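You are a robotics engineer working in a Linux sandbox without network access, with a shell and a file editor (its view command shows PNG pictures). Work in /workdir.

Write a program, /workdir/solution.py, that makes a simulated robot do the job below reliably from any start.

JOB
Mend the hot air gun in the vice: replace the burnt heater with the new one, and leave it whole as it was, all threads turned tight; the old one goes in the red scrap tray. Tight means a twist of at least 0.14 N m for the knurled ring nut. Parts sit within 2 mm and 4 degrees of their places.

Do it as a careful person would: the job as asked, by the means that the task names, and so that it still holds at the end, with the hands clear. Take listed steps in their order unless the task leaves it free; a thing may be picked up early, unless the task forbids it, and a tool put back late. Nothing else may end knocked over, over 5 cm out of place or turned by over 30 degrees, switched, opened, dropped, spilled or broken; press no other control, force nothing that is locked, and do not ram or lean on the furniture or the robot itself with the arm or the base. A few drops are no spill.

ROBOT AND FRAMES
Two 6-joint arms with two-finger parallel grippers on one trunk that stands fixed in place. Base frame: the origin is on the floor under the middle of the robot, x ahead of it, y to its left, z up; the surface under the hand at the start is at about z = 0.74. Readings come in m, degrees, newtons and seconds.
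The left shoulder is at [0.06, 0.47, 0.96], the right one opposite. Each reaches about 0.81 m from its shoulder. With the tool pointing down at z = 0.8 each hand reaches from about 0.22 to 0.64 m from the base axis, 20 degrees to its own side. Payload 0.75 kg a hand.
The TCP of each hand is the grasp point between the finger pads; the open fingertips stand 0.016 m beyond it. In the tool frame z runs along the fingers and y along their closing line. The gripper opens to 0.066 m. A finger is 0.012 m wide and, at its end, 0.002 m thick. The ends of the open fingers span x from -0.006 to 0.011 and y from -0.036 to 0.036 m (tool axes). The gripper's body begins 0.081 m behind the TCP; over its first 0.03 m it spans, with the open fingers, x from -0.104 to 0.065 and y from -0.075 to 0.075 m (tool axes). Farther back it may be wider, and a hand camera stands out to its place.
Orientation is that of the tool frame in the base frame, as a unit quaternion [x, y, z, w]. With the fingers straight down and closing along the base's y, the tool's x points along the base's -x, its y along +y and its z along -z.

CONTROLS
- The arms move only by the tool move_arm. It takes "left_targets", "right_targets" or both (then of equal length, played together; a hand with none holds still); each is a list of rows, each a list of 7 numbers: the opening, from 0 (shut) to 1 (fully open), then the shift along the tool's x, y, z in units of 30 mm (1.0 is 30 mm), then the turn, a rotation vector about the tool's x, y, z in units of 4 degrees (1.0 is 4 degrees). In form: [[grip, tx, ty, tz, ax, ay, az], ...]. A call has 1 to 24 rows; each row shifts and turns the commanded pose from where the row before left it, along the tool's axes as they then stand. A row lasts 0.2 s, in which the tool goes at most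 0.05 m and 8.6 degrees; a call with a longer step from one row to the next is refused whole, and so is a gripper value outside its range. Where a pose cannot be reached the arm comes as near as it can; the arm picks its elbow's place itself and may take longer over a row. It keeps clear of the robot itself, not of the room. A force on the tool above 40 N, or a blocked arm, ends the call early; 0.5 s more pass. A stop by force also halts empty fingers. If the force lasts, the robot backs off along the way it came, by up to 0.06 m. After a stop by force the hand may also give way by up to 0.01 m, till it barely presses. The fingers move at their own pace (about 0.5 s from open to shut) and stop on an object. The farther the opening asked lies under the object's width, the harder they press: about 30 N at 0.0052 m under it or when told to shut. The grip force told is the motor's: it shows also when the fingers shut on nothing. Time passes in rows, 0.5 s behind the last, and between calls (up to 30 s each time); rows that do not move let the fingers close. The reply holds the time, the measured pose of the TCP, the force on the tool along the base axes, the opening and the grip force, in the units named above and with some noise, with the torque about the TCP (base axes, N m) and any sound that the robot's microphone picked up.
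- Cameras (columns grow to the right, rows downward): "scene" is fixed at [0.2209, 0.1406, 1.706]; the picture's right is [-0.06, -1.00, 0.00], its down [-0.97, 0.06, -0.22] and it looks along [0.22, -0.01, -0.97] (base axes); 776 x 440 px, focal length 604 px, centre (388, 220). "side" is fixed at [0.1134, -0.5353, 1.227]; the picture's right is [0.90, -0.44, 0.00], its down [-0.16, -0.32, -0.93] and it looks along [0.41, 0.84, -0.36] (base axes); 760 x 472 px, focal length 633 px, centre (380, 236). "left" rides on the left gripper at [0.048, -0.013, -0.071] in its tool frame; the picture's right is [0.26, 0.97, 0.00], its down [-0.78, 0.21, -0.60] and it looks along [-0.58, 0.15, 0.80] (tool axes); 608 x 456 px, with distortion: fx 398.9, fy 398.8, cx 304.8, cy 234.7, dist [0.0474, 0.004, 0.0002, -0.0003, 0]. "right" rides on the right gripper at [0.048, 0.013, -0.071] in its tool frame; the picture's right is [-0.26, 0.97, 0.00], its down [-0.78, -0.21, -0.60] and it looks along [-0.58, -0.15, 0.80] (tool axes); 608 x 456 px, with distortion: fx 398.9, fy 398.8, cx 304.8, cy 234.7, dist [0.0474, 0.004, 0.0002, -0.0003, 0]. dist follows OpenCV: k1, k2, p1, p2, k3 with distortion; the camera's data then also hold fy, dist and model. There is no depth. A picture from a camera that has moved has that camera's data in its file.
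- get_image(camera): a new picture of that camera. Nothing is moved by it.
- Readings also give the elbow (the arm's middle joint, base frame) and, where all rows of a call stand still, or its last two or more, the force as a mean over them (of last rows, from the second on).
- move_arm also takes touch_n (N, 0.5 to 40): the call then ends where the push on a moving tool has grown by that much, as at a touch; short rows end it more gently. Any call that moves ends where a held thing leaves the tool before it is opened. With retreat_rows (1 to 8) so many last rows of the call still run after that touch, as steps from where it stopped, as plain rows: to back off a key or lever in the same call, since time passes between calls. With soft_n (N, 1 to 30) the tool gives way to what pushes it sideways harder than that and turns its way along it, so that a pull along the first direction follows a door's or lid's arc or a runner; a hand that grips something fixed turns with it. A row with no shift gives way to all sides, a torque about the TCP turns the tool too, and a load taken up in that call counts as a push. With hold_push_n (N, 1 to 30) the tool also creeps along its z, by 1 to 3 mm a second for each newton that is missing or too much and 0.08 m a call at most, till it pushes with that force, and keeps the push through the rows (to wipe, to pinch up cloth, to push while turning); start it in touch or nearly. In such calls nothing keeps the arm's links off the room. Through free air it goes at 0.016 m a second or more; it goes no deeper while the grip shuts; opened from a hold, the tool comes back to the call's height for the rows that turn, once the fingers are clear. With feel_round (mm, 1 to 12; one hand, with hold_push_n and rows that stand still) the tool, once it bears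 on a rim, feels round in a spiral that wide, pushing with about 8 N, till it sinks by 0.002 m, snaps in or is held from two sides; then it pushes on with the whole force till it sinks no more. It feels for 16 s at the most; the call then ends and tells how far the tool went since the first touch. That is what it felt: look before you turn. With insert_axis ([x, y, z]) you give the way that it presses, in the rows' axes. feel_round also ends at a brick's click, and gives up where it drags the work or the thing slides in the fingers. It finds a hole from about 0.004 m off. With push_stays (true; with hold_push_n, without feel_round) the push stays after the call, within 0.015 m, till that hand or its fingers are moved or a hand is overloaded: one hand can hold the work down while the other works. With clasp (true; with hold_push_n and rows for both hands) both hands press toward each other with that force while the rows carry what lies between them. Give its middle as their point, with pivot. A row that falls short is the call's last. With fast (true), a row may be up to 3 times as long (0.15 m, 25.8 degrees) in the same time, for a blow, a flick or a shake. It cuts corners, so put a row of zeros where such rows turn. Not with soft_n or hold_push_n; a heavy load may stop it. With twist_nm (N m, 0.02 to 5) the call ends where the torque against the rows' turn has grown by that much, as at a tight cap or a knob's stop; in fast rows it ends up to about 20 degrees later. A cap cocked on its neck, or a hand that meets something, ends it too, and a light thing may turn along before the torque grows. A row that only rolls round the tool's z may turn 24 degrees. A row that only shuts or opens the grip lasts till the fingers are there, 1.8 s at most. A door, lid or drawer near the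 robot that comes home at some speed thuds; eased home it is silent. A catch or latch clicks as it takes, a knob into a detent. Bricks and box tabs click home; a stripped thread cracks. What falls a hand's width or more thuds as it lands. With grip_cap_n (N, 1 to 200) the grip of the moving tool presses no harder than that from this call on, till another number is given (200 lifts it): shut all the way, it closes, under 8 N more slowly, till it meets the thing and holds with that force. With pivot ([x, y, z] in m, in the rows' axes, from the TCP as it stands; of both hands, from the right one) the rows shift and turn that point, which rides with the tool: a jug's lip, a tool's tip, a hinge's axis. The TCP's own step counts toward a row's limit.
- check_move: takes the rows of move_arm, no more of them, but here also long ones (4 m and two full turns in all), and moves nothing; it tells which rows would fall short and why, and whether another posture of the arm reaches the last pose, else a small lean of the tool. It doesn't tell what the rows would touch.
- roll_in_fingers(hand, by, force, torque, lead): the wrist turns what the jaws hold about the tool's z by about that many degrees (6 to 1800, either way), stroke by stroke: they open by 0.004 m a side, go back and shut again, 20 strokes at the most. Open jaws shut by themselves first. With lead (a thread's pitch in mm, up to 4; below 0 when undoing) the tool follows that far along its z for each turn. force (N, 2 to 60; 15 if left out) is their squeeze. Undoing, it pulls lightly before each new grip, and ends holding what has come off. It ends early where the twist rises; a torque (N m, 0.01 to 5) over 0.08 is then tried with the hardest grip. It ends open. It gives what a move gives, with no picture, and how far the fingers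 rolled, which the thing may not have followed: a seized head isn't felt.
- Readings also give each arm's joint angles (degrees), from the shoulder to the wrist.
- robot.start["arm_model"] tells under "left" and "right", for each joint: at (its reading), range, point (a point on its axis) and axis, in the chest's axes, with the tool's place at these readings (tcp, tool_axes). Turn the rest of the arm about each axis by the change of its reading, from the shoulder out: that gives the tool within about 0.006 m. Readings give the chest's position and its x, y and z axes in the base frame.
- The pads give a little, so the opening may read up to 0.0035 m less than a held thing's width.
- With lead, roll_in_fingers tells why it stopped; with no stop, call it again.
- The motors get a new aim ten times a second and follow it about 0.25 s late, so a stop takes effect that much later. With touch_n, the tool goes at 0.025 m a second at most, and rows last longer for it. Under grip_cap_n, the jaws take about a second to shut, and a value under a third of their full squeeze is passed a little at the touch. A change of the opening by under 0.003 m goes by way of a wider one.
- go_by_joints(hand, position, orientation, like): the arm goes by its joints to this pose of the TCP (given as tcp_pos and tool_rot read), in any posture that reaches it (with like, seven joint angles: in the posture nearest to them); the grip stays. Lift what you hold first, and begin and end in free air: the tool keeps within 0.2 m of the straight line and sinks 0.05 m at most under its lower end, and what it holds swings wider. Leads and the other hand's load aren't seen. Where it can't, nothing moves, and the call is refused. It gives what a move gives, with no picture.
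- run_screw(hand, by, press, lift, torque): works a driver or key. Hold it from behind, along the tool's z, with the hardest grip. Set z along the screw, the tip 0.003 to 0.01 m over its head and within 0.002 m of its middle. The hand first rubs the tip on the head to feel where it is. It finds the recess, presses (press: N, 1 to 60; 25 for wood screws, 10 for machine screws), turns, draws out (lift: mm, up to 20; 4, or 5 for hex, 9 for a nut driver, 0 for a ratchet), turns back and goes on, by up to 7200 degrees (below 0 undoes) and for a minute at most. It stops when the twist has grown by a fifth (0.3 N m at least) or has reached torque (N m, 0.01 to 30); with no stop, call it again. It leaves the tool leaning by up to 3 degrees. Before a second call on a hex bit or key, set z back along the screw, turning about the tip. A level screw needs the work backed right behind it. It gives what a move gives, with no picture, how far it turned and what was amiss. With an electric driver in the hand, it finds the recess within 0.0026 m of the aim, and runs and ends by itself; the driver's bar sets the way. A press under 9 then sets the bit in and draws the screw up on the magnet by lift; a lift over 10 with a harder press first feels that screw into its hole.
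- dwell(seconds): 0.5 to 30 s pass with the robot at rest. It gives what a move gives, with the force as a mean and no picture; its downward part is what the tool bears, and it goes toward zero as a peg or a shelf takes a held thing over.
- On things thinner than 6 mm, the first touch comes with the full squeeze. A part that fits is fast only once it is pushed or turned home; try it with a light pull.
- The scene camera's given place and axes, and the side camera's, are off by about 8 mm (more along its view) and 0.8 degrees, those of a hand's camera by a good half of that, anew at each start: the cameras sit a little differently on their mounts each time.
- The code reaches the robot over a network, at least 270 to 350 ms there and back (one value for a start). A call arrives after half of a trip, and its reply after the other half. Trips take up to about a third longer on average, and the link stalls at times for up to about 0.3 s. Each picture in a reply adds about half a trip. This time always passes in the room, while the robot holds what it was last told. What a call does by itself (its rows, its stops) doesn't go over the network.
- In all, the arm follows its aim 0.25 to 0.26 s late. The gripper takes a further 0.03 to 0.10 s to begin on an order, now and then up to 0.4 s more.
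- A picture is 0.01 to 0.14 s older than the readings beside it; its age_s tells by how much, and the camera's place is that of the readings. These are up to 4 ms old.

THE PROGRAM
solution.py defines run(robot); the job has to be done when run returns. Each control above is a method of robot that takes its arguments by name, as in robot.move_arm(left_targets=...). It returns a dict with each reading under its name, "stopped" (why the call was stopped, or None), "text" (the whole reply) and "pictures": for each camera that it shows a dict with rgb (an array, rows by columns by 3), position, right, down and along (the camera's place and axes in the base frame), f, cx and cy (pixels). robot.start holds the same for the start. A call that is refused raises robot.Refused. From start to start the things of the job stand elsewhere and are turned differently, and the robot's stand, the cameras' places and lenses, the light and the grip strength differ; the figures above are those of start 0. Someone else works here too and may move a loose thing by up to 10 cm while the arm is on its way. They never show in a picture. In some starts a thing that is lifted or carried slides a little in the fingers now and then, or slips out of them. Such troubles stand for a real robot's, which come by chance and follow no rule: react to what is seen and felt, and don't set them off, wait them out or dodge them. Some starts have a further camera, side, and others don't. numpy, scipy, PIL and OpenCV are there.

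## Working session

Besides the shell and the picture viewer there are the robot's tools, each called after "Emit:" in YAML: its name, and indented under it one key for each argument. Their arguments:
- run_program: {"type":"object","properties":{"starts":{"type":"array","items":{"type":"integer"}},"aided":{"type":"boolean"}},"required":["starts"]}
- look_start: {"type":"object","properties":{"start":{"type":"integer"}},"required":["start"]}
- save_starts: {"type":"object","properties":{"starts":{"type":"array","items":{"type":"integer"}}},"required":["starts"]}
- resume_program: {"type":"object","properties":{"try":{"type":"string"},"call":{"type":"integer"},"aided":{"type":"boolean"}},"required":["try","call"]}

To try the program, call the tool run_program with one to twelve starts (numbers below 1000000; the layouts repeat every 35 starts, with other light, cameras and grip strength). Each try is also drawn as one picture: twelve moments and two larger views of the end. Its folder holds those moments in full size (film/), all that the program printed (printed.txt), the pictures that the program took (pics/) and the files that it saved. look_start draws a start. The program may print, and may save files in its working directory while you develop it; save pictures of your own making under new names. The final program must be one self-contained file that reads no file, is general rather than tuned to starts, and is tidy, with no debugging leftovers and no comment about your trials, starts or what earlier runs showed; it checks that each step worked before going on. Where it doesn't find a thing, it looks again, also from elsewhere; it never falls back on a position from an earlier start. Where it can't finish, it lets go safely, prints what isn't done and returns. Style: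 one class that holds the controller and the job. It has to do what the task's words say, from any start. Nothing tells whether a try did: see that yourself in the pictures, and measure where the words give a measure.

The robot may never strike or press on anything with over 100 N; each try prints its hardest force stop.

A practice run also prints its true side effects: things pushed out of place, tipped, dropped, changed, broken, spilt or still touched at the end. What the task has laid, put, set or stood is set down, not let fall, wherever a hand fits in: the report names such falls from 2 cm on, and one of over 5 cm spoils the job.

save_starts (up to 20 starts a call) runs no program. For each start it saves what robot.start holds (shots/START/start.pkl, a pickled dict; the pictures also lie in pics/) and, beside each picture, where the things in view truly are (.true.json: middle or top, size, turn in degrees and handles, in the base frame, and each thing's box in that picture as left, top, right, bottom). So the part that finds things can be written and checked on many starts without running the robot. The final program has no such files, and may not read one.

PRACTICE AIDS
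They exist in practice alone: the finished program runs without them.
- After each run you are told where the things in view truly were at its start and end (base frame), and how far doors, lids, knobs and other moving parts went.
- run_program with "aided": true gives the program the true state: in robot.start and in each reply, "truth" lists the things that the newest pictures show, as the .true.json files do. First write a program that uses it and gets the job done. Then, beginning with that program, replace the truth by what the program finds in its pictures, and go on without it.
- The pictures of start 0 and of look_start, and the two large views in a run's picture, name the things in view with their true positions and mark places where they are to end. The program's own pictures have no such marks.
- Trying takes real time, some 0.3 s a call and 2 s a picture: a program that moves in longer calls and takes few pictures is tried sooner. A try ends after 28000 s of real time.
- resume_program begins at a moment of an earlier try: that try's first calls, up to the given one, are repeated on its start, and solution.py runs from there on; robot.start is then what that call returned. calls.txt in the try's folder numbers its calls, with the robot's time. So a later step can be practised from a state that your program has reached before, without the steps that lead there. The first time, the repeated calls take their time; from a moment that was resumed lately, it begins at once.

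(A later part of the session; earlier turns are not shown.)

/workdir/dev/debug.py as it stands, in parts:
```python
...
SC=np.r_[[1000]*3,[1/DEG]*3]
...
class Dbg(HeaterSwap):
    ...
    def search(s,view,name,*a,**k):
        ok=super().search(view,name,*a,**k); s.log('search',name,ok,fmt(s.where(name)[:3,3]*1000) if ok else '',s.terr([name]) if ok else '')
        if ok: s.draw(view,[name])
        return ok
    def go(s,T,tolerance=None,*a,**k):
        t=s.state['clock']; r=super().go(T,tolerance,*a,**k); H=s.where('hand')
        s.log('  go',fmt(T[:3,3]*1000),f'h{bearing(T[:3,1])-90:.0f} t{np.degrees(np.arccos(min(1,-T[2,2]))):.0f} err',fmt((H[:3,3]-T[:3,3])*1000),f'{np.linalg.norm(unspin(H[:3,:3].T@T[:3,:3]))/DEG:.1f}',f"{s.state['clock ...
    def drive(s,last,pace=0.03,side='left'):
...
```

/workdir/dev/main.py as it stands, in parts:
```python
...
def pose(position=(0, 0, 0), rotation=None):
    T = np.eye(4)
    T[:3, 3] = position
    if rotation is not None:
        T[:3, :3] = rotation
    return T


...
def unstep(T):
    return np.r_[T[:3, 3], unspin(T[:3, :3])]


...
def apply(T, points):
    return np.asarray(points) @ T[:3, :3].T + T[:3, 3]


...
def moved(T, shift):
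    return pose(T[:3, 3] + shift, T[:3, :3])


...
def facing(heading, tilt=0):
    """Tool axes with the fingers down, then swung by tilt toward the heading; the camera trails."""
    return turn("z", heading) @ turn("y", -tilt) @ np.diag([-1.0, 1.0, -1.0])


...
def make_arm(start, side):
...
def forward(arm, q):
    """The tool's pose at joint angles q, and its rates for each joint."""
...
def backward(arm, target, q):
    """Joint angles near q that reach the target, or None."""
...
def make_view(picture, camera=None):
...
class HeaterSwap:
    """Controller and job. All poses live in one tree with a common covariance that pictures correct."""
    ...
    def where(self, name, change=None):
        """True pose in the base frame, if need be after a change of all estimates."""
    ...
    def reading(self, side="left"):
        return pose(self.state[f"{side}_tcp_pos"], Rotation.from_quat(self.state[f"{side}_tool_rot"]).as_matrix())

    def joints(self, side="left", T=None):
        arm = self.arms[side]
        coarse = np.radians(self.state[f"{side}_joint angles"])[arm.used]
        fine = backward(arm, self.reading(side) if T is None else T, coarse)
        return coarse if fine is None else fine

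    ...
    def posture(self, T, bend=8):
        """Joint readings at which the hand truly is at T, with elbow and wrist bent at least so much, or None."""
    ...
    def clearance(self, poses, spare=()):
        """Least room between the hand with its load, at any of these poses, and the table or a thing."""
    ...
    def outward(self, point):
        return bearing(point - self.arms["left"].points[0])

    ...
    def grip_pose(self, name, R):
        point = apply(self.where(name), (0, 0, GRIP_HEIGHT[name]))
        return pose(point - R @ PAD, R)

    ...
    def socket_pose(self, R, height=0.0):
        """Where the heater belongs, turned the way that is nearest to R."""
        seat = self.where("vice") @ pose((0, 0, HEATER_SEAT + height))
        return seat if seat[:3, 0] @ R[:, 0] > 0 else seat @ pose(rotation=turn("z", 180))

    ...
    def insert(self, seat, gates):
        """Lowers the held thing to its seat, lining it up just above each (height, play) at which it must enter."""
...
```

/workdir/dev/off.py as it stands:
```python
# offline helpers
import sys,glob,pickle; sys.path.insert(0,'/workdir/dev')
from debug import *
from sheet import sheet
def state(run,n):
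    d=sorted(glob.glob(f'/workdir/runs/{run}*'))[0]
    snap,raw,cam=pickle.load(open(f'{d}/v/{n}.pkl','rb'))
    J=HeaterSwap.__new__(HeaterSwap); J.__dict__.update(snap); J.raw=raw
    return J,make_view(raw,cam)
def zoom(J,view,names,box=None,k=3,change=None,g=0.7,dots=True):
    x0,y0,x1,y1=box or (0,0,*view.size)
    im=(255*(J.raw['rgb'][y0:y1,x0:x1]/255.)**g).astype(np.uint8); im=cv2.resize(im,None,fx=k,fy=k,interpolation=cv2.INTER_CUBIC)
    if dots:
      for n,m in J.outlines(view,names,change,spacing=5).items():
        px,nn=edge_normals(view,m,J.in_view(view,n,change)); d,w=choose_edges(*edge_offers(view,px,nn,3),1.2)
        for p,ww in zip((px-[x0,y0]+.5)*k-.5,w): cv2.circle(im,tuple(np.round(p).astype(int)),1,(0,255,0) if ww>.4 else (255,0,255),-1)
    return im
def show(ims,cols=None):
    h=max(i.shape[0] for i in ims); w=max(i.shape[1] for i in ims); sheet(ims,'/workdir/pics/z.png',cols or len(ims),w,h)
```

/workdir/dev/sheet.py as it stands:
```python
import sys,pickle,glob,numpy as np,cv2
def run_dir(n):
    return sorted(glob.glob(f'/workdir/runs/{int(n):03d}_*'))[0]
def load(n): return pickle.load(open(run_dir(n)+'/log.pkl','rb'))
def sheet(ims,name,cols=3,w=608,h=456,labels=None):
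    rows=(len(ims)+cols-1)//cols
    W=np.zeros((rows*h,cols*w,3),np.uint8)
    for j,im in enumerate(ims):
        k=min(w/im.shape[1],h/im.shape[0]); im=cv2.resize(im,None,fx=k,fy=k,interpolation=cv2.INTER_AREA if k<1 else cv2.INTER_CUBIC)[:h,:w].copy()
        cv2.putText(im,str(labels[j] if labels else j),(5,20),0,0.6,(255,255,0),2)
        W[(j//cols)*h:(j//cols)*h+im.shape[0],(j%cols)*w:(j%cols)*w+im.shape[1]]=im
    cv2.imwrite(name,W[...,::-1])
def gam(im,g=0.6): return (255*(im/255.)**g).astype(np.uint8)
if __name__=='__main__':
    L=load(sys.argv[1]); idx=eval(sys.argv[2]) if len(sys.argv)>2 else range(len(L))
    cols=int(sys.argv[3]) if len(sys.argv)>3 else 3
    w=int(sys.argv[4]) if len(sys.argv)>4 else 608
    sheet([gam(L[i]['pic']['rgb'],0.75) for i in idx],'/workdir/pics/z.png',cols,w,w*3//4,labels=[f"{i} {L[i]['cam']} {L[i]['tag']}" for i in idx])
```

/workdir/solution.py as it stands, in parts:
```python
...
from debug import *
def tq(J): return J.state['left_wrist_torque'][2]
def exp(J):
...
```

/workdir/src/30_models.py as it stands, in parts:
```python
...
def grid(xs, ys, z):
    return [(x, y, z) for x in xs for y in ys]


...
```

```bash
cd /workdir; cat > /tmp/a.py <<'E'
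import sys; sys.path.insert(0,'/workdir/dev')
from off import *
np.set_printoptions(precision=2)
for k in (0,4,8):
    run=f'021_start{k}'; out=[]
    for f in sorted(glob.glob(f'runs/{run}/v/*.pkl'),key=lambda f:int(f.split('/')[-1][:-4])):
        snap,raw,cam=pickle.load(open(f,'rb'))
        if cam!='left': continue
        J=HeaterSwap.__new__(HeaterSwap); J.__dict__.update(snap)
        told=pose(raw['position'],Rotation.from_matrix(np.c_[raw['right'],raw['down'],raw['along']]).as_matrix())
        R=J.reading(); P=told@inv(J.mount)
        out.append((int(f.split('/')[-1][:-4]),J.joints()[5]/DEG,unstep(inv(R)@P)*SC,(P[:3,3]-R[:3,3])*1000))
    A=np.array([o[2] for o in out]); print(k,np.median(A,0),np.std(A,0), unstep(J.mount)*SC)
    for o in out[::12]: print('  ',o[0],round(o[1]),o[2],o[3])
print(raw['position'],raw['right'],J.state['left_tcp_pos'],J.state['left_tool_rot'])
E
python3 /tmp/a.py
```

```text
0 [ 0.6   0.04 -0.07 -0.04  0.03 -0.  ] [0.28 0.4  0.2  0.06 0.06 0.13] [ 47.86 -12.21 -70.91 -31.2  -24.01  72.35]
   6 5 [ 0.53  0.18  0.16 -0.07  0.04 -0.03] [-0.27  0.49 -0.16]
   57 -3 [ 0.49  0.13 -0.14 -0.11  0.09 -0.03] [-0.25  0.44  0.13]
   97 -3 [ 0.7   0.19  0.29 -0.07  0.01 -0.  ] [-0.21  0.62 -0.42]
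   122 -36 [ 0.87 -0.13 -0.24 -0.02  0.12 -0.02] [-0.39  0.82  0.05]
   145 -37 [ 0.74  0.03  0.03 -0.04 -0.   -0.02] [-0.18  0.69 -0.2 ]
   182 -3 [ 0.42  0.24 -0.04  0.01 -0.02 -0.  ] [-0.18  0.45  0.02]
   206 -3 [ 0.41  0.23 -0.06 -0.09 -0.02 -0.03] [-0.14  0.46  0.03]
   229 -3 [ 0.92  0.17 -0.01  0.    0.06  0.02] [-0.56  0.75 -0.03]
   294 -12 [ 0.74 -0.41 -0.12  0.02  0.03  0.08] [-0.78  0.31  0.2 ]
4 [ 0.12 -0.73 -0.03  0.03  0.01 -0.  ] [0.51 0.3  0.24 0.05 0.06 0.12] [ 48.59 -12.1  -70.93 -31.14 -23.93  72.48]
   6 6 [ 0.13 -0.91 -0.28 -0.03 -0.04  0.01] [-0.7  -0.59  0.28]
   55 2 [ 0.29 -0.96  0.03  0.03  0.02  0.07] [-0.84 -0.56  0.03]
   99 2 [ 0.04 -1.37  0.09  0.07 -0.01  0.03] [-1.1  -0.83 -0.02]
   124 23 [ 0.01 -0.4   0.21  0.03  0.    0.01] [-0.13 -0.39 -0.18]
   154 2 [ 0.05 -0.8   0.26  0.02  0.01  0.03] [-0.54 -0.61 -0.21]
   178 3 [ 0.33 -0.74 -0.24  0.12 -0.01  0.07] [-0.72 -0.36  0.27]
   235 159 [-1.63  0.08  0.28  0.03 -0.14 -0.13] [-0.89  1.35 -0.35]
8 [-0.38 -1.04  0.01  0.07  0.02  0.03] [0.51 0.44 0.23 0.06 0.09 0.15] [ 49.05 -12.33 -71.05 -31.15 -23.87  72.43]
   6 6 [-0.29 -0.64  0.08  0.11 -0.01  0.03] [-0.22 -0.67 -0.09]
   57 -4 [-0.04 -0.75  1.34  0.02  0.07  0.1 ] [-0.49 -0.5  -1.37]
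   101 -5 [-0.49 -1.14  0.15  0.16 -0.06  0.04] [-0.83 -0.92 -0.21]
   126 -20 [-0.58 -1.35  0.1   0.11  0.06  0.03] [-0.97 -1.09 -0.17]
   155 -4 [-0.35 -1.18 -0.01  0.14 -0.06  0.1 ] [-0.63 -1.06 -0.03]
   179 -5 [-0.28 -1.09  0.1   0.1   0.1   0.07] [-0.63 -0.92 -0.14]
   204 -4 [-0.12 -1.14  0.16  0.05  0.08 -0.01] [-0.77 -0.84 -0.2 ]
   336 30 [-0.17 -0.69  0.03  0.01  0.07 -0.36] [-0.01 -0.71 -0.05]
[0.41 0.12 0.93] [0.49 0.87 0.04] [0.4541, 0.1019, 0.8603] [0.379, 0.925, 0.019, 0.005]
```

```bash
cd /workdir; cat > /tmp/a.py <<'E'
import sys; sys.path.insert(0,'/workdir/dev')
from off import *
from scipy.optimize import least_squares
np.set_printoptions(precision=2)
for k in (0,4,8,14,24):
    run=f'021_start{k}'; D=[]
    for f in sorted(glob.glob(f'runs/{run}/v/*.pkl'),key=lambda f:int(f.split('/')[-1][:-4])):
        snap,raw,cam=pickle.load(open(f,'rb'))
        if cam!='left': continue
        J=HeaterSwap.__new__(HeaterSwap); J.__dict__.update(snap)
        told=pose(raw['position'],Rotation.from_matrix(np.c_[raw['right'],raw['down'],raw['along']]).as_matrix())
        D.append((J.reading(),told))
    s=pickle.load(open(f'shots/{k}/start.pkl','rb')); S=make_view(s['pictures']['left']).told; R0=pose(s['left_tcp_pos'],Rotation.from_quat(s['left_tool_rot']).as_matrix())
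    res=lambda x: np.concatenate([(apply(R,x[:3])+x[3:]-T[:3,3])*1000 for R,T in D])
    r=least_squares(res,np.zeros(6),loss='soft_l1',f_scale=.2); print(k,r.x*1000,np.median(abs(r.fun)),'start: vs reading',apply(inv(R0),S[:3,3])*1000,'vs model',apply(inv(make_arm(s,'left').tool),S[:3,3])*1000, s['chest position'])
print(list(raw['position']),list(raw['right']))
E
python3 /tmp/a.py
```

```text
0 [ 48.1  -12.77 -70.92   0.23   0.67   0.02] 0.10591942229677687 start: vs reading [ 47.75 -12.07 -71.09] vs model [ 47.86 -12.21 -70.91] [-0.0001, 0.0002, 0.96]
4 [ 48.04 -12.72 -70.81  -0.64   0.34   0.12] 0.1195974340730821 start: vs reading [ 48.77 -12.27 -71.09] vs model [ 48.59 -12.1  -70.93] [-0.0001, -0.0002, 0.96]
8 [ 48.04 -12.82 -70.96  -0.76   0.19   0.05] 0.11634222935547056 start: vs reading [ 49.17 -12.07 -71.18] vs model [ 49.05 -12.33 -71.05] [0.0, -0.0, 0.9601]
14 [ 48.09 -12.76 -70.93   0.17   0.75   0.02] 0.1281922507089528 start: vs reading [ 48.33 -12.03 -70.81] vs model [ 47.96 -11.8  -70.88] [-0.0, -0.0001, 0.96]
24 [ 48.04 -12.75 -70.67   0.53  -0.51   0.29] 0.12425074510058476 start: vs reading [ 47.6  -13.23 -70.92] vs model [ 47.55 -13.19 -71.03] [-0.0001, 0.0, 0.96]
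[np.float64(0.4788), np.float64(0.1673), np.float64(0.9358)] [np.float64(0.6935), np.float64(0.7201), np.float64(-0.0237)]
```

```bash
cd /workdir; cat > dev/nud.py <<'E'
import sys,re
for l in open(f'/workdir/runs/{sys.argv[1]}/log.txt'):
    try: n=int(l.split()[0])
    except: continue
    if int(sys.argv[2])<=n<=int(sys.argv[3]):
        if 'nudge' in l and 'rel' in l:
            m=re.search(r'aimz (\S+) F \[(\S+) (\S+) (\S+)\] rel\[(.*)\]',l); print(f'{n}:[{m[5]}]a{float(m[1]):.0f}f{float(m[4]):.0f}',end=' ')
        elif '!!' in l: print(l.split('!!')[1].strip()[:60],end=' ')
        elif '  go' in l: print(f'\n{n} go',l.split('go')[1].split(' F')[0].strip(),end=' ')
print()
E
python3 dev/nud.py 021_start8 104 199; python3 dev/nud.py 021_start14 112 350; python3 dev/nud.py 021_start4 130 188
```

```text
105 go [454.2 105.3 907.0] h-59 t0 err [0.1 -0.1 -4.0] 0.3 3s 107:[-0.4 0.3 110.2]a2f0 109:[0.4 -0.2 110.0]a1f1 111:[0.2 -0.0 107.6]a3f4 113:[-0.1 0.3 107.0]a3f-0 115:[0.5 0.3 106.8]a4f-1 117:[0.3 0.2 106.5]a4f2 119:[0.5 0.4 106.3]a4f-0 121:[0.6 0.4 106.3]a4f0 123:[0.4 0.4 106.4]a4f1 125:[0.3 0.5 106.4]a4f-0 127:[0.3 0.5 106.3]a4f-1 129:[0.3 0.5 106.2]a4f-0 132:[0.7 -0.2 105.7]a2f2 134:[0.7 1.4 100.9]a4f2 136:[0.9 1.1 100.6]a2f-1 138:[0.9 1.0 100.3]a1f2 140:[0.7 0.9 99.8]a-0f2 None ['heard: snap'] 
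145 go [453.0 104.2 940.4] h-59 t1 err [0.3 -1.8 -2.1] 0.3 3s 
147 go [346.1 234.8 938.1] h-39 t0 err [-0.1 -2.2 -0.4] 0.2 3s 
148 go [346.1 234.8 840.0] h-39 t0 err [0.6 0.1 1.1] 0.5 2s 
150 go [346.2 234.7 790.0] h-39 t0 err [0.0 -0.4 1.2] 0.2 4s 
152 go [346.4 234.4 790.0] h-39 t0 err [0.3 -0.4 0.7] 0.2 4s 
154 go [346.4 234.4 820.7] h-40 t0 err [-0.2 0.5 -0.2] 0.3 3s 
156 go [345.6 233.8 981.3] h-40 t0 err [0.1 0.0 -0.5] 0.2 4s 
157 go [455.5 105.0 981.3] h-43 t0 err [0.4 0.6 0.1] 0.5 4s 
159 go [455.5 105.1 969.3] h-43 t0 err [-0.0 -1.0 -3.2] 0.5 3s 161:[-0.2 -0.8 173.3]a3f3 163:[-0.3 -0.1 172.6]a4f3 165:[-0.3 0.3 172.1]a4f2 168:[0.3 -0.1 165.6]a4f2 170:[0.0 0.7 154.5]a8f3 172:[0.2 0.9 151.3]a4f2 174:[0.2 0.9 144.7]a4f2 176:[0.4 0.4 140.7]a1f3 178:[0.1 0.6 133.2]a2f3 180:[0.5 0.0 126.9]a1f3 182:[0.3 0.5 119.9]a1f3 185:[0.2 0.7 116.9]a1f3 187:[0.1 0.7 116.4]a-2f-0 189:[0.9 0.2 115.8]a-4f2 191:[1.0 0.3 111.0]a-2f4 193:[1.0 0.2 109.8]a-4f3 195:[1.2 0.3 107.5]a-3f11 

112 go [505.2 107.3 923.7] h-52 t19 err [-1.2 1.3 0.9] 0.3 3s 
114 go [505.1 107.2 911.8] h-52 t19 err [-2.3 -1.6 -2.2] 0.5 3s 116:[-2.1 -1.0 111.7]a-0f1 118:[0.2 -0.0 110.4]a-2f2 120:[0.4 0.2 109.4]a-2f2 122:[-1.2 -0.1 108.7]a-1f1 124:[-0.5 0.0 108.4]a-1f-0 126:[-0.3 -0.1 108.1]a-1f0 128:[-0.7 -0.2 107.3]a-0f2 130:[-0.5 0.1 106.7]a1f2 132:[-0.4 -0.1 106.5]a1f0 134:[-0.2 -0.2 106.3]a1f-0 136:[-0.1 -0.2 105.6]a2f0 138:[0.1 -0.0 105.1]a2f0 140:[-0.1 0.1 104.9]a2f-0 142:[-0.3 0.2 105.0]a2f-1 144:[-0.1 0.2 105.0]a2f1 146:[-0.1 0.2 105.0]a2f-1 148:[0.0 0.3 104.8]a2f0 151:[0.8 -0.3 104.1]a0f3 153:[1.0 -0.3 103.3]a-2f2 155:[1.3 -0.6 101.3]a-3f3 157:[0.9 -0.3 98.5]a-3f3 None ['heard: snap'] 
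162 go [494.1 121.3 941.9] h-53 t19 err [-0.2 0.2 -0.1] 0.3 3s 
164 go [392.3 237.1 840.0] h-35 t5 err [-1.2 -0.4 -1.2] 0.1 3s 
166 go [395.9 234.4 790.2] h-35 t5 err [1.8 -2.6 1.2] 0.6 4s 
169 go [395.8 234.4 790.2] h-35 t5 err [-0.1 -0.9 -0.0] 0.2 6s 
171 go [395.8 232.4 821.0] h-35 t5 err [0.7 -1.6 -1.4] 0.3 3s 
173 go [395.4 231.1 981.2] h-35 t5 err [-0.3 -1.8 2.4] 0.3 4s 
174 go [505.8 107.0 981.2] h-39 t5 err [1.7 -1.7 -11.8] 1.2 4s 
176 go [505.7 107.0 969.2] h-39 t5 err [0.5 -0.5 -4.2] 0.4 3s 179:[-0.7 0.4 159.7]a12f2 181:[-0.3 0.5 151.5]a14f2 183:[-1.0 1.0 140.5]a18f-1 185:[-1.1 0.9 132.9]a18f-3 187:[-0.9 1.1 126.3]a18f1 189:[-1.2 1.1 119.7]a18f1 191:[-0.9 1.0 120.2]a17f-2 193:[-0.8 1.0 121.0]a16f-1 195:[-0.5 1.0 118.1]a17f1 197:[-0.5 0.7 118.3]a17f-1 199:[-0.4 0.7 118.5]a17f1 201:[-0.9 1.0 118.7]a16f-1 None ['heard: pop'] 203:[-2.4 1.0 119.5]a16f-3 205:[-2.0 0.8 121.3]a14f-4 207:[-1.3 0.1 124.0]a9f1 209:[-0.6 -0.1 121.2]a7f2 211:[-1.6 0.3 116.7]a10f3 213:[-1.7 0.5 116.7]a10f-2 215:[-1.4 0.2 117.5]a9f-3 217:[-1.1 0.0 117.9]a9f-0 219:[-1.2 0.2 118.1]a8f0 221:[-1.6 0.9 117.0]a10f1 223:[-1.6 0.8 117.1]a9f-2 225:[-1.6 0.5 117.8]a9f-2 227:[-0.5 -0.1 117.6]a9f2 229:[-1.8 1.2 112.8]a14f1 231:[-1.7 1.3 115.0]a12f-4 233:[-1.2 0.0 119.2]a7f-0 235:[-0.9 0.1 119.1]a7f1 237:[-1.1 -0.0 119.0]a7f0 239:[-1.1 -0.0 119.0]a7f-0 241:[-1.1 -0.0 119.0]a7f0 243:[-1.1 -0.0 119.1]a7f-0 245:[-1.1 -0.0 119.0]a7f-0 247:[-1.1 0.0 119.0]a7f0 250:[-1.2 0.3 114.9]a8f2 252:[-0.9 0.2 113.6]a7f1 254:[-1.0 0.3 111.3]a6f2 256:[0.0 -0.1 110.7]a4f4 258:[0.4 0.0 110.5]a1f9 260:[0.4 0.1 110.5]a-2f6 262:[1.4 -0.4 110.3]a-4f10 264:[1.8 -0.9 110.3]a-7f13 266:[1.8 -0.9 110.4]a-8f12 268:[1.7 -0.9 110.3]a-8f14 270:[1.7 -0.8 110.4]a-8f13 272:[1.4 -0.8 110.4]a-8f6 
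274 go [505.2 107.3 915.9] h-39 t6 err [-0.6 0.1 -2.9] 0.5 4s 276:[-0.7 0.2 119.3]a5f0 278:[-0.7 -0.1 120.4]a4f2 280:[-0.9 -0.0 120.0]a4f0 282:[-0.7 0.0 119.6]a4f0 284:[-0.7 0.0 119.5]a4f0 286:[-0.6 0.0 119.2]a4f-0 288:[-0.6 -0.1 119.1]a4f0 290:[-0.6 -0.1 119.1]a4f-0 292:[-0.5 -0.2 119.1]a4f-0 295:[-0.7 0.6 118.6]a2f-2 297:[0.1 -0.4 118.5]a-1f0 299:[-0.2 0.1 111.3]a3f2 301:[-0.4 0.3 111.1]a0f-1 303:[0.1 -0.4 110.8]a-3f4 305:[1.2 -1.4 110.7]a-6f12 307:[1.5 -1.4 110.7]a-8f13 309:[1.4 -1.4 110.8]a-8f12 311:[1.1 -1.3 110.8]a-8f11 313:[1.0 -1.2 110.8]a-8f10 315:[0.9 -1.0 110.8]a-8f9 317:[0.8 -0.9 110.9]a-8f9 
319 go [506.1 107.3 915.6] h-38 t6 err [-1.5 0.8 -7.5] 0.8 4s 321:[-0.2 0.7 119.6]a5f-3 323:[-0.1 0.1 120.1]a4f-2 325:[-0.0 -0.0 120.1]a4f1 327:[-0.2 0.1 119.6]a4f-1 329:[-0.0 0.6 119.6]a4f0 331:[-0.1 0.5 119.4]a4f0 333:[-0.0 0.4 119.3]a4f-0 335:[-0.4 0.0 119.5]a4f-2 337:[0.3 0.1 120.2]a3f-1 340:[0.0 0.9 116.5]a4f2 342:[0.5 0.2 116.0]a1f2 344:[0.4 0.2 113.2]a1f3 346:[0.1 0.4 109.0]a2f3 

133 go [296.6 288.3 790.0] h-38 t0 err [0.6 -0.7 -0.3] 0.6 9s 
135 go [297.0 287.7 819.6] h-37 t0 err [-0.5 0.5 -2.1] 0.1 3s 
137 go [295.9 287.4 979.9] h-38 t0 err [-3.6 1.5 -1.7] 0.2 4s 
138 go [405.4 158.2 979.9] h-42 t1 err [-0.6 1.5 -1.8] 0.4 3s 
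140 go [405.2 158.3 968.0] h-42 t1 err [-0.1 0.1 -2.1] 0.3 3s 142:[0.4 -0.7 174.7]a1f2 144:[-0.3 0.2 173.1]a1f2 146:[-0.4 0.0 173.0]a1f-2 148:[0.4 0.4 173.0]a1f-1 151:[0.8 -0.9 170.2]a-3f4 153:[-1.0 1.0 162.9]a-1f3 155:[0.3 -0.5 159.2]a-4f1 157:[-0.0 -0.0 154.0]a-3f3 159:[1.1 -0.8 150.4]a-4f3 161:[0.5 -0.7 146.2]a-4f3 163:[0.8 -0.7 143.0]a-5f4 165:[0.2 -0.2 140.7]a-6f3 167:[0.1 -0.0 136.5]a-4f2 169:[0.9 -0.6 133.4]a-5f4 171:[0.0 0.1 129.6]a-4f3 173:[0.1 0.2 124.1]a-2f1 175:[1.3 -1.0 122.2]a-5f4 177:[0.7 0.0 117.1]a-3f3 180:[0.7 -0.4 116.0]a-5f4 182:[1.1 -0.7 112.6]a-4f3 184:[1.0 -0.0 107.9]a-3f3 
```

```bash
cd /workdir; python3 -c "import matplotlib" ; cat > /tmp/a.py <<'E'
import sys; sys.path.insert(0,'/workdir/dev')
from off import *
import matplotlib; matplotlib.use('Agg'); import matplotlib.pyplot as plt
fig,ax=plt.subplots(3,5,figsize=(18,9))
for r,k in enumerate((8,14,4)):
    moves,drives,arm=pickle.load(open(f'runs/021_start{k}/moves.pkl','rb')); A=[]
    for n,name,aims,s in moves:
        if n>{8:240,14:390,4:225}[k]: break
        R=pose(s['left_tcp_pos'],Rotation.from_quat(s['left_tool_rot']).as_matrix()); q=backward(arm,R,np.radians(s['left_joint angles'])[arm.used])
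        qa=backward(arm,aims['left'],q)
        if qa is None or abs(qa-q).max()>.15: continue
        tau=forward(arm,q)[1].T@np.r_[s['left_wrist_force'],s['left_wrist_torque']]
        A.append(np.r_[n,(qa-q)/DEG,tau,q/DEG])
    A=np.array(A)
    for j in range(5): ax[r,j].scatter(A[:,1+j],A[:,7+j],c=A[:,0],s=8,cmap='jet'); ax[r,j].set_title(f'start {k} j{j+1}'); ax[r,j].grid()
plt.tight_layout(); plt.savefig('pics/z.png',dpi=80)
E
python3 /tmp/a.py
```

```text
Traceback (most recent call last):
  File "<string>", line 1, in <module>
    import matplotlib
ModuleNotFoundError: No module named 'matplotlib'
Traceback (most recent call last):
  File "/tmp/a.py", line 3, in <module>
    import matplotlib; matplotlib.use('Agg'); import matplotlib.pyplot as plt
    ^^^^^^^^^^^^^^^^^
ModuleNotFoundError: No module named 'matplotlib'
```

View /workdir/pics/z.png

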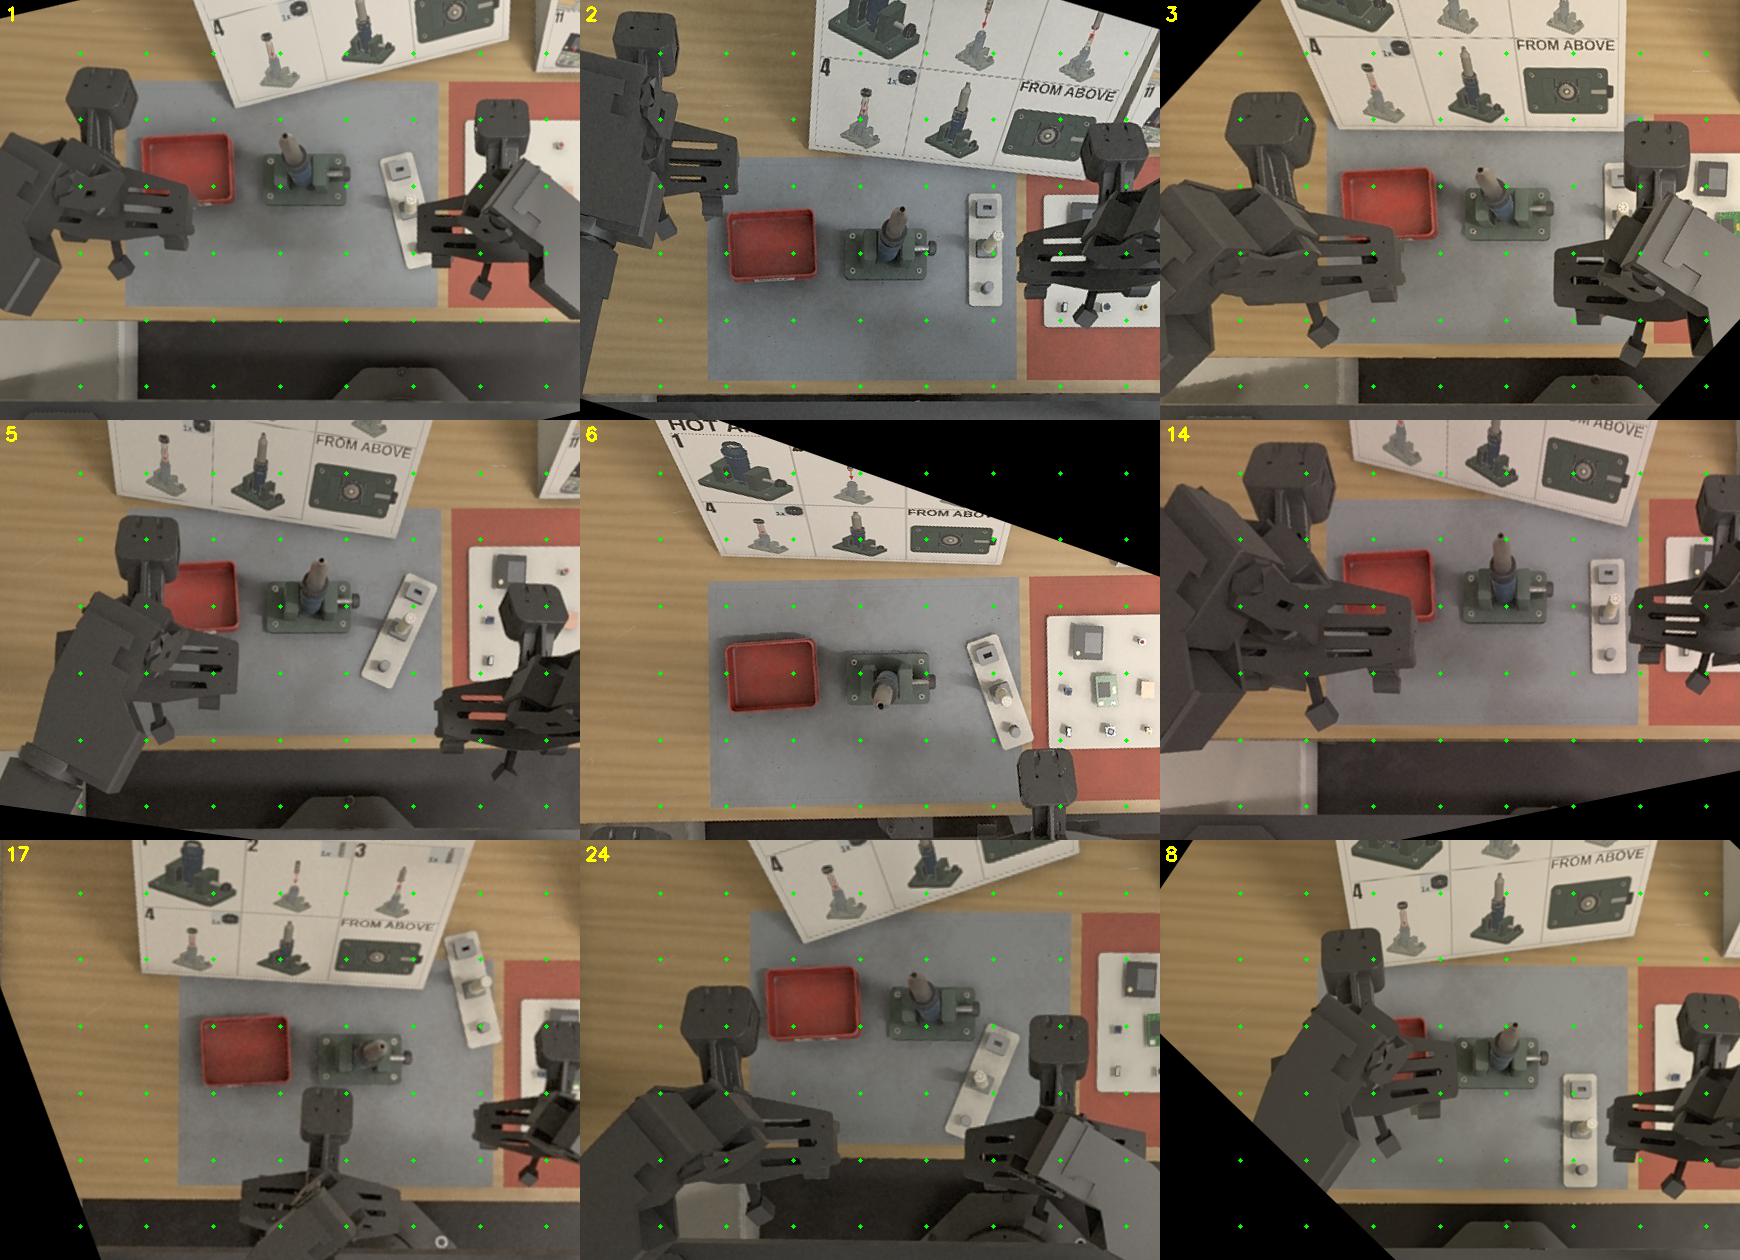

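```bash
cd /workdir; cat >> dev/off.py <<'E'
def plot(x,y,c=None,title='',w=360,h=260,xl=None,yl=None,line=False):
    im=np.full((h,w,3),255,np.uint8); x=np.asarray(x,float); y=np.asarray(y,float)
    xl=xl or (x.min(),x.max()+1e-9); yl=yl or (y.min(),y.max()+1e-9)
    X=lambda v:int(35+(v-xl[0])/(xl[1]-xl[0])*(w-45)); Y=lambda v:int(h-18-(v-yl[0])/(yl[1]-yl[0])*(h-40))
    for lim,ax in((xl,0),(yl,1)):
        s=10**np.floor(np.log10((lim[1]-lim[0])/3)); s*=[k for k in(1,2,5,10) if (lim[1]-lim[0])/(s*k)<8][0]
        for v in np.arange(np.ceil(lim[0]/s),np.floor(lim[1]/s)+1)*s:
            col=(120,)*3 if abs(v)<1e-9 else (220,)*3
            if ax==0: cv2.line(im,(X(v),20),(X(v),h-18),col); cv2.putText(im,f'{v:g}',(X(v)-8,h-4),0,.35,(0,0,0))
            else: cv2.line(im,(35,Y(v)),(w-10,Y(v)),col); cv2.putText(im,f'{v:g}',(0,Y(v)+4),0,.35,(0,0,0))
    c=np.arange(len(x)) if c is None else np.asarray(c,float); cs=cv2.applyColorMap(((c-c.min())/(np.ptp(c)+1e-9)*255).astype(np.uint8),cv2.COLORMAP_JET)[:,0,::-1]
    for i,(a,b,k) in enumerate(zip(x,y,cs)):
        cv2.circle(im,(X(a),Y(b)),2,tuple(map(int,k)),-1)
        if line and i: cv2.line(im,(X(x[i-1]),Y(y[i-1])),(X(a),Y(b)),(150,150,150))
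    cv2.putText(im,title,(60,14),0,.45,(0,0,0)); return im
E
cat > /tmp/a.py <<'E'
import sys; sys.path.insert(0,'/workdir/dev')
from off import *
ims=[]
for r,k in enumerate((8,14,4)):
    moves,drives,arm=pickle.load(open(f'runs/021_start{k}/moves.pkl','rb')); A=[]
    for n,name,aims,s in moves:
        if n>{8:240,14:390,4:225}[k]: break
        R=pose(s['left_tcp_pos'],Rotation.from_quat(s['left_tool_rot']).as_matrix()); q=backward(arm,R,np.radians(s['left_joint angles'])[arm.used])
        qa=backward(arm,aims['left'],q)
        if qa is None or abs(qa-q).max()>.15: continue
        tau=forward(arm,q)[1].T@np.r_[s['left_wrist_force'],s['left_wrist_torque']]
        A.append(np.r_[n,(qa-q)/DEG,tau,q/DEG])
    A=np.array(A)
    for j in range(5): ims.append(plot(A[:,1+j],A[:,7+j],A[:,0],f'start {k} j{j+1}',320,240))
show(ims,5)
E
python3 /tmp/a.py
```

```text
(no output)
```

View /workdir/pics/z.png

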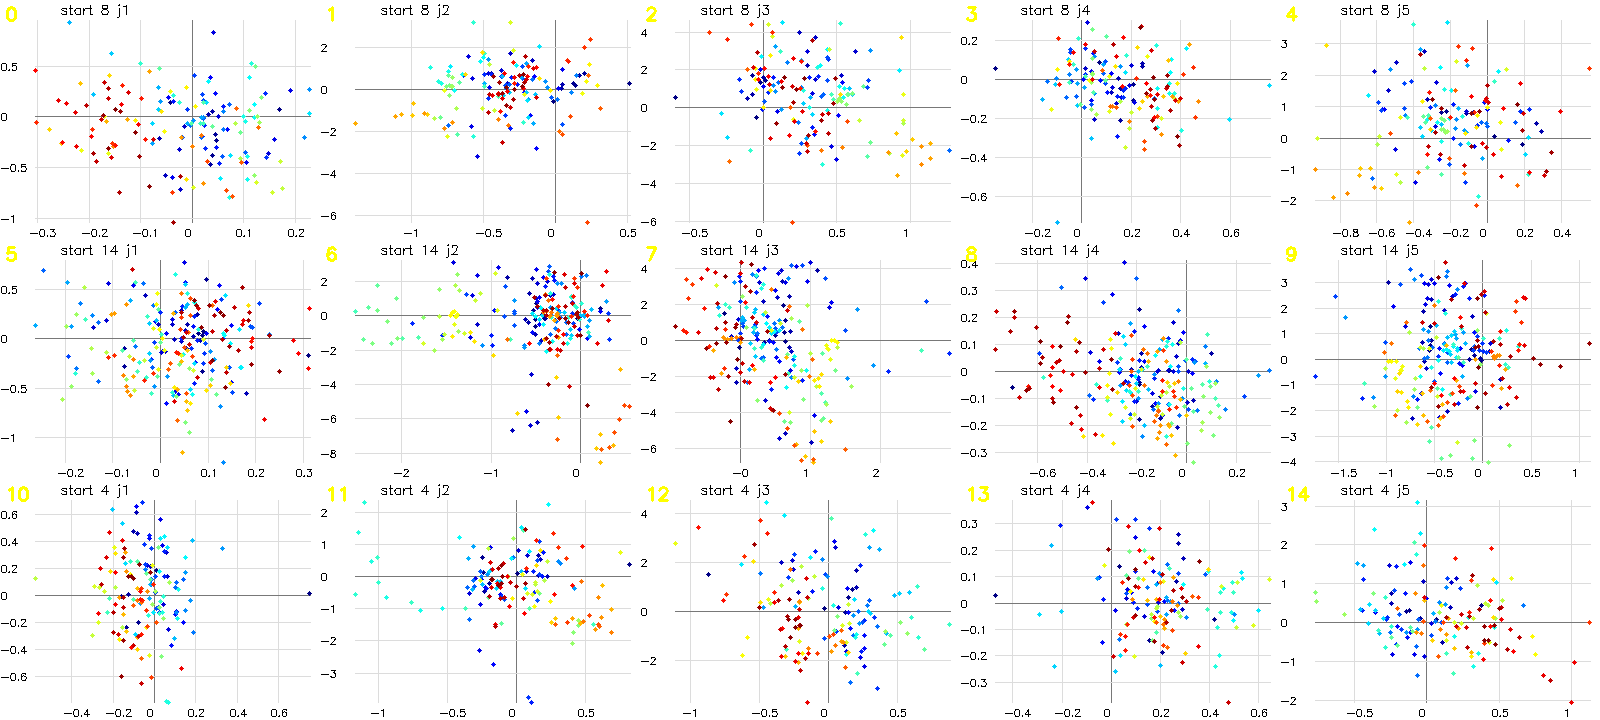

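```bash
cd /workdir; cat > /tmp/a.py <<'E'
import sys; sys.path.insert(0,'/workdir/dev')
from off import *
ims=[]
for r,k in enumerate((0,8,14,4,24)):
    moves,drives,arm=pickle.load(open(f'runs/021_start{k}/moves.pkl','rb'))
    D=[d for d in drives if d[0]<{0:280,8:240,14:390,4:225,24:260}[k]]
    n=np.array([d[0] for d in D]); mv=np.array([d[2]-d[1] for d in D])/DEG; e=np.array([d[3]-d[2] for d in D])/DEG
    for j in range(5): ims.append(plot(np.arange(len(D)),e[:,j],np.clip(mv[:,j],-1,1),f'start {k} j{j+1}',320,190,yl=[(-.4,.4),(-1.2,1.2),(-1.2,1.2),(-.8,.8),(-1,1)][j]))
show(ims,5)
E
python3 /tmp/a.py
```

```text
(no output)
```

View /workdir/pics/z.png

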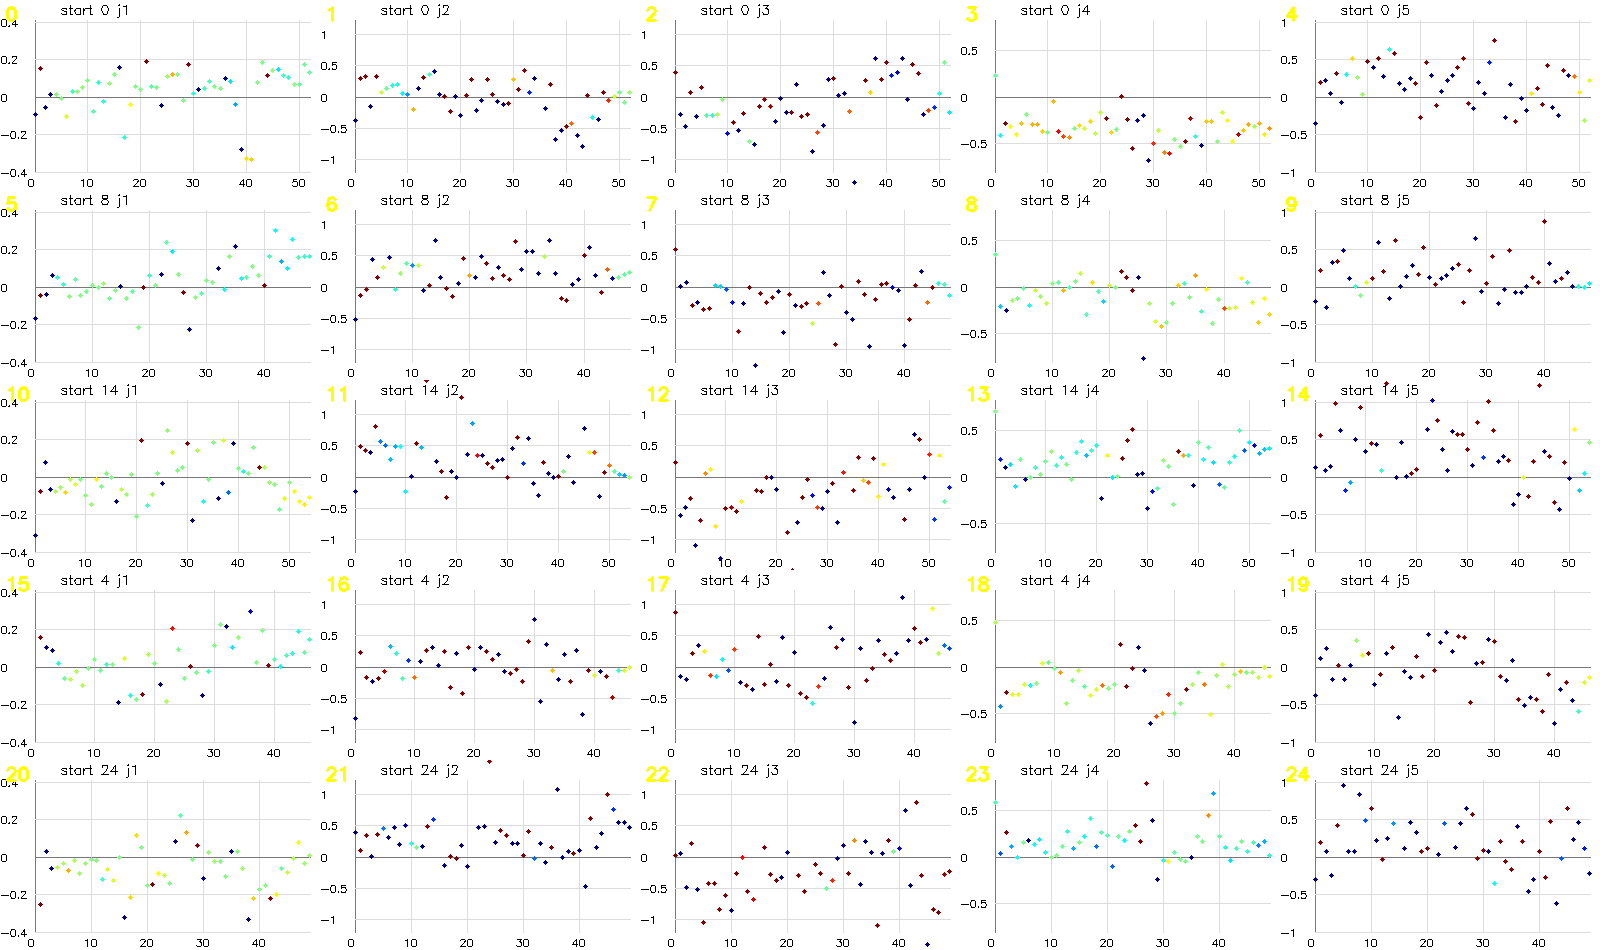

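```bash
cd /workdir; for k in 0 4 8 14 17 24; do echo "## $k"; grep -E "finger a" runs/021_start$k/log.txt | tail -1 | cut -c1-120;  awk '/===== park_tube/{exit} {print}' runs/021_start$k/log.txt | grep " see " | tail -1 | cut -c1-200; grep -E "see.*tray" runs/021_start$k/log.txt | cut -c1-160;  grep -E "see.* H\[" runs/021_start$k/log.txt | awk '{n=$0; sub(/.* H\[/,"",n); if(substr(n,1,3)!=p) printf "%s:%s[%s ",$1,$7,n; p=substr(n,1,3)}'; echo; done
```

```text
## 0
10 see OK 0.80 n160 s1 finger a:0.80 finger b:0.80 M[2.7 0.9 0.4 0.1 0.3 0.2]  
41 see OK 0.74 n792 s0 vice:0.76 tube:0.80 nut:0.61 D[1.3 0.4 -0.4 -4.7 0.5 2.7][-0.5 0.2 -0.5] tube[1.3 4.9 0.3] t0.1/0 nut[1.3 4.9 -0.1] t0.3/0 
10 see OK 0.67 n122 s9 tray:0.71 D[1.4 0.9 -1.2 -5.1 0.6 2.9][-0.5 0.3 -0.5] tray[4.5 4.7 -0.1]y1 t0.0/0 
77 see OK 0.75 n298 s3 tray:0.82 vice:0.65 D[0.8 0.5 -0.4 -4.8 0.9 2.4][-0.5 0.1 -1.0] tray[-0.1 6.9 0.1]y1 t0.1/0 
57:tube:0.75[-1.4 -0.4 -52.3] 74:old:0.71[-0.7 -0.4 -54.8] 97:new:0.66[-10.3 -1.1 -52.7] 182:tube:0.73[-2.9 -0.3 -49.7] 
## 4
10 see OK 0.80 n160 s1 finger a:0.80 finger b:0.80 M[1.6 -2.0 -0.1 -0.4 0.6 0.1]  
39 see OK 0.71 n784 s1 vice:0.75 tube:0.77 nut:0.58 D[0.8 0.7 -0.9 -4.0 1.8 -1.4][0.7 0.4 0.1] tube[-0.9 4.4 0.3] t0.1/0 nut[-1.0 4.4 -0.2] t0.3/0 
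10 see OK 0.69 n133 s5 tray:0.72 D[1.0 0.8 -1.0 -4.3 1.5 -1.0][-0.3 0.5 -0.1] tray[1.6 5.7 -0.1]y1 t0.0/0 
73 see OK 0.71 n297 s6 tray:0.79 vice:0.63 D[0.2 1.0 -1.1 -3.6 2.3 -2.1][0.6 0.4 -1.2] tray[-2.2 7.0 0.1]y1 t0.1/0 
55:tube:0.74[-1.1 -0.0 -49.3] 70:old:0.71[-0.8 -0.4 -54.4] 111:new:0.67[-1.0 -0.3 -56.1] 136:tube:0.67[-3.2 -0.0 -49.5] 
## 8
10 see OK 0.80 n160 s0 finger a:0.80 finger b:0.81 M[2.4 -4.1 -0.5 -0.3 0.0 0.1]  
40 see OK 0.73 n802 s0 vice:0.76 tube:0.77 nut:0.63 D[-1.2 -0.2 0.2 2.4 0.5 4.0][0.9 0.1 0.0] tube[-1.2 1.5 0.3] t0.1/0 nut[-1.1 1.5 -0.1] t0.3/0 
10 see OK 0.69 n180 s7 tray:0.72 D[-1.2 -0.4 0.4 1.9 0.4 3.8][0.5 -0.0 0.0] tray[4.8 3.1 -0.1]y-0 t0.0/0 
76 see OK 0.76 n315 s6 tray:0.82 vice:0.70 D[-1.6 0.1 -0.5 2.0 1.4 4.1][0.9 0.2 -0.2] tray[-0.2 3.0 0.1]y-0 t0.1/0 
57:tube:0.75[-1.5 0.3 -49.3] 101:new:0.70[-0.8 -0.1 -53.0] 106:new:0.72[-1.0 -0.0 -53.1] 155:tube:0.69[-2.3 0.5 -50.8] 
## 14
10 see OK 0.79 n141 s1 finger a:0.80 finger b:0.78 M[1.1 3.6 -8.0 0.2 0.1 -0.2]  
43 see OK 0.75 n767 s1 vice:0.77 tube:0.80 nut:0.65 D[-1.2 0.1 -0.5 2.4 2.1 -0.7][-0.2 0.3 0.0] tube[-1.2 3.0 0.3] t0.1/0 nut[-1.2 3.0 -0.4] t0.2/0 
10 see OK 0.73 n176 s7 tray:0.76 D[-1.3 0.3 -1.1 1.5 2.3 -1.0][-0.2 0.2 -0.2] tray[4.9 4.6 -0.1]y0 t0.0/0 
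89 see OK 0.75 n293 s4 tray:0.81 vice:0.65 D[-1.7 0.9 -1.6 1.8 3.7 -0.9][-0.3 0.5 0.3] tray[-1.5 5.2 0.1]y1 t0.1/0 
65:tube:0.73[-6.1 0.2 -54.2] 69:tube:0.74[-5.9 0.2 -54.4] 86:old:0.73[0.4 -0.1 -52.9] 89:old:0.71[0.5 -0.0 -53.0] 110:new:0.71[-20.5 0.2 -54.1] 172:tube:0.71[-6.6 0.5 -50.4] 
## 17
10 see OK 0.78 n142 s0 finger a:0.80 finger b:0.77 M[-3.1 4.9 -6.8 -0.1 -0.1 0.4]  
39 see OK 0.75 n742 s0 vice:0.78 tube:0.78 nut:0.62 D[0.0 0.1 -0.4 1.7 -3.2 -3.0][-0.0 0.0 -0.1] tube[8.8 -5.9 0.1] t0.1/0 nut[8.8 -5.9 -0.4] t0.2/0 
10 see OK 0.62 n91 s2 tray:0.65 D[0.2 -0.3 0.4 1.6 -3.2 -2.8][-0.1 -0.2 0.1] tray[5.3 -2.0 0.0]y-1 t0.0/0 
73 see OK 0.75 n272 s2 tray:0.81 vice:0.67 D[-0.2 0.1 -0.6 1.1 -2.8 -2.2][-0.0 0.0 -0.2] tray[10.3 -3.4 -0.1]y-1 t0.0/0 
55:tube:0.75[-0.7 0.2 -50.9] 70:old:0.74[-1.4 -0.1 -54.0] 
## 24
10 see OK 0.80 n149 s1 finger a:0.80 finger b:0.80 M[-0.7 -0.1 -4.4 -0.5 -0.0 0.0]  
39 see OK 0.74 n749 s1 vice:0.77 tube:0.78 nut:0.61 D[0.4 0.3 -0.4 -1.4 1.2 1.6][-0.3 -0.8 0.0] tube[-1.6 0.1 0.4] t0.1/0 nut[-1.7 0.2 -0.1] t0.2/0 
10 see OK 0.74 n153 s5 tray:0.77 D[0.8 0.5 -0.8 -2.2 0.9 2.1][-0.3 0.0 -0.1] tray[5.3 2.2 -0.1]y0 t0.0/0 
78 see OK 0.74 n299 s6 tray:0.81 vice:0.65 D[-0.2 0.9 -1.5 -1.4 2.4 1.5][-0.4 -0.8 -0.5] tray[-0.0 2.2 0.1]y0 t0.1/0 
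58:tube:0.75[-6.5 0.2 -53.4] 75:old:0.69[-0.9 0.1 -52.6] 95:new:0.70[-2.0 -0.7 -52.8] 112:new:0.63[-1.9 -0.6 -53.1] 149:tube:0.69[-6.1 0.5 -48.6] 
```

```bash
cd /workdir; cat > /tmp/a.py <<'E'
import sys; sys.path.insert(0,'/workdir/dev')
from off import *
J=HeaterSwap.__new__(HeaterSwap); J.__dict__.update(pickle.load(open('runs/021_start17/ck_take_new.pkl','rb')))
st=J.where('new'); out=J.outward(st[:3,3]); print(st[:3,3],out,J.offsets/DEG)
for tilt in range(30,71,5):
  for swing in (-15,0,15,30):
    T=J.grip_pose('new',facing(out+swing,tilt)); P=[T,moved(T,.03*UP),moved(T,-.04*T[:3,2])]+[J.socket_pose(st[:3,:3],h)@inv(st)@T for h in(0,.04)]
    q=[J.posture(p,-90) for p in P]
    if q[0] is not None: print(tilt,swing,[None if a is None else tuple(np.round(a[[2,3,4]]/DEG).astype(int).tolist()) for a in q],round(J.clearance(P[:3],['new'])*1000))
print(np.degrees(J.arms['left'].limits).T)
E
python3 /tmp/a.py
```

```text
[ 0.6 -0.1  0.7] -46.76112693761724 [-0.2  0.1 -0.6  1.1 -2.8 -2.2]
55 0 [(46, -1, 17), (47, -1, 19), (64, -1, 10), (110, 102, 23), (108, 84, 23)] 0
60 0 [(51, 0, 7), (52, -1, 10), (68, -3, 1), (112, 119, 28), (111, 106, 25)] -16
65 0 [(55, -2, -1), (56, -3, 1), (71, -1, -8), (114, 130, 34), (113, 121, 30)] -19
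70 0 [(57, -1, -9), (59, -1, -7), (73, -1, -16), (116, 137, 41), (115, 131, 36)] -20
[[-175. -104.    2. -175. -105. -175.]
 [ 175.   70.  178.  175.  126.  175.]]
```

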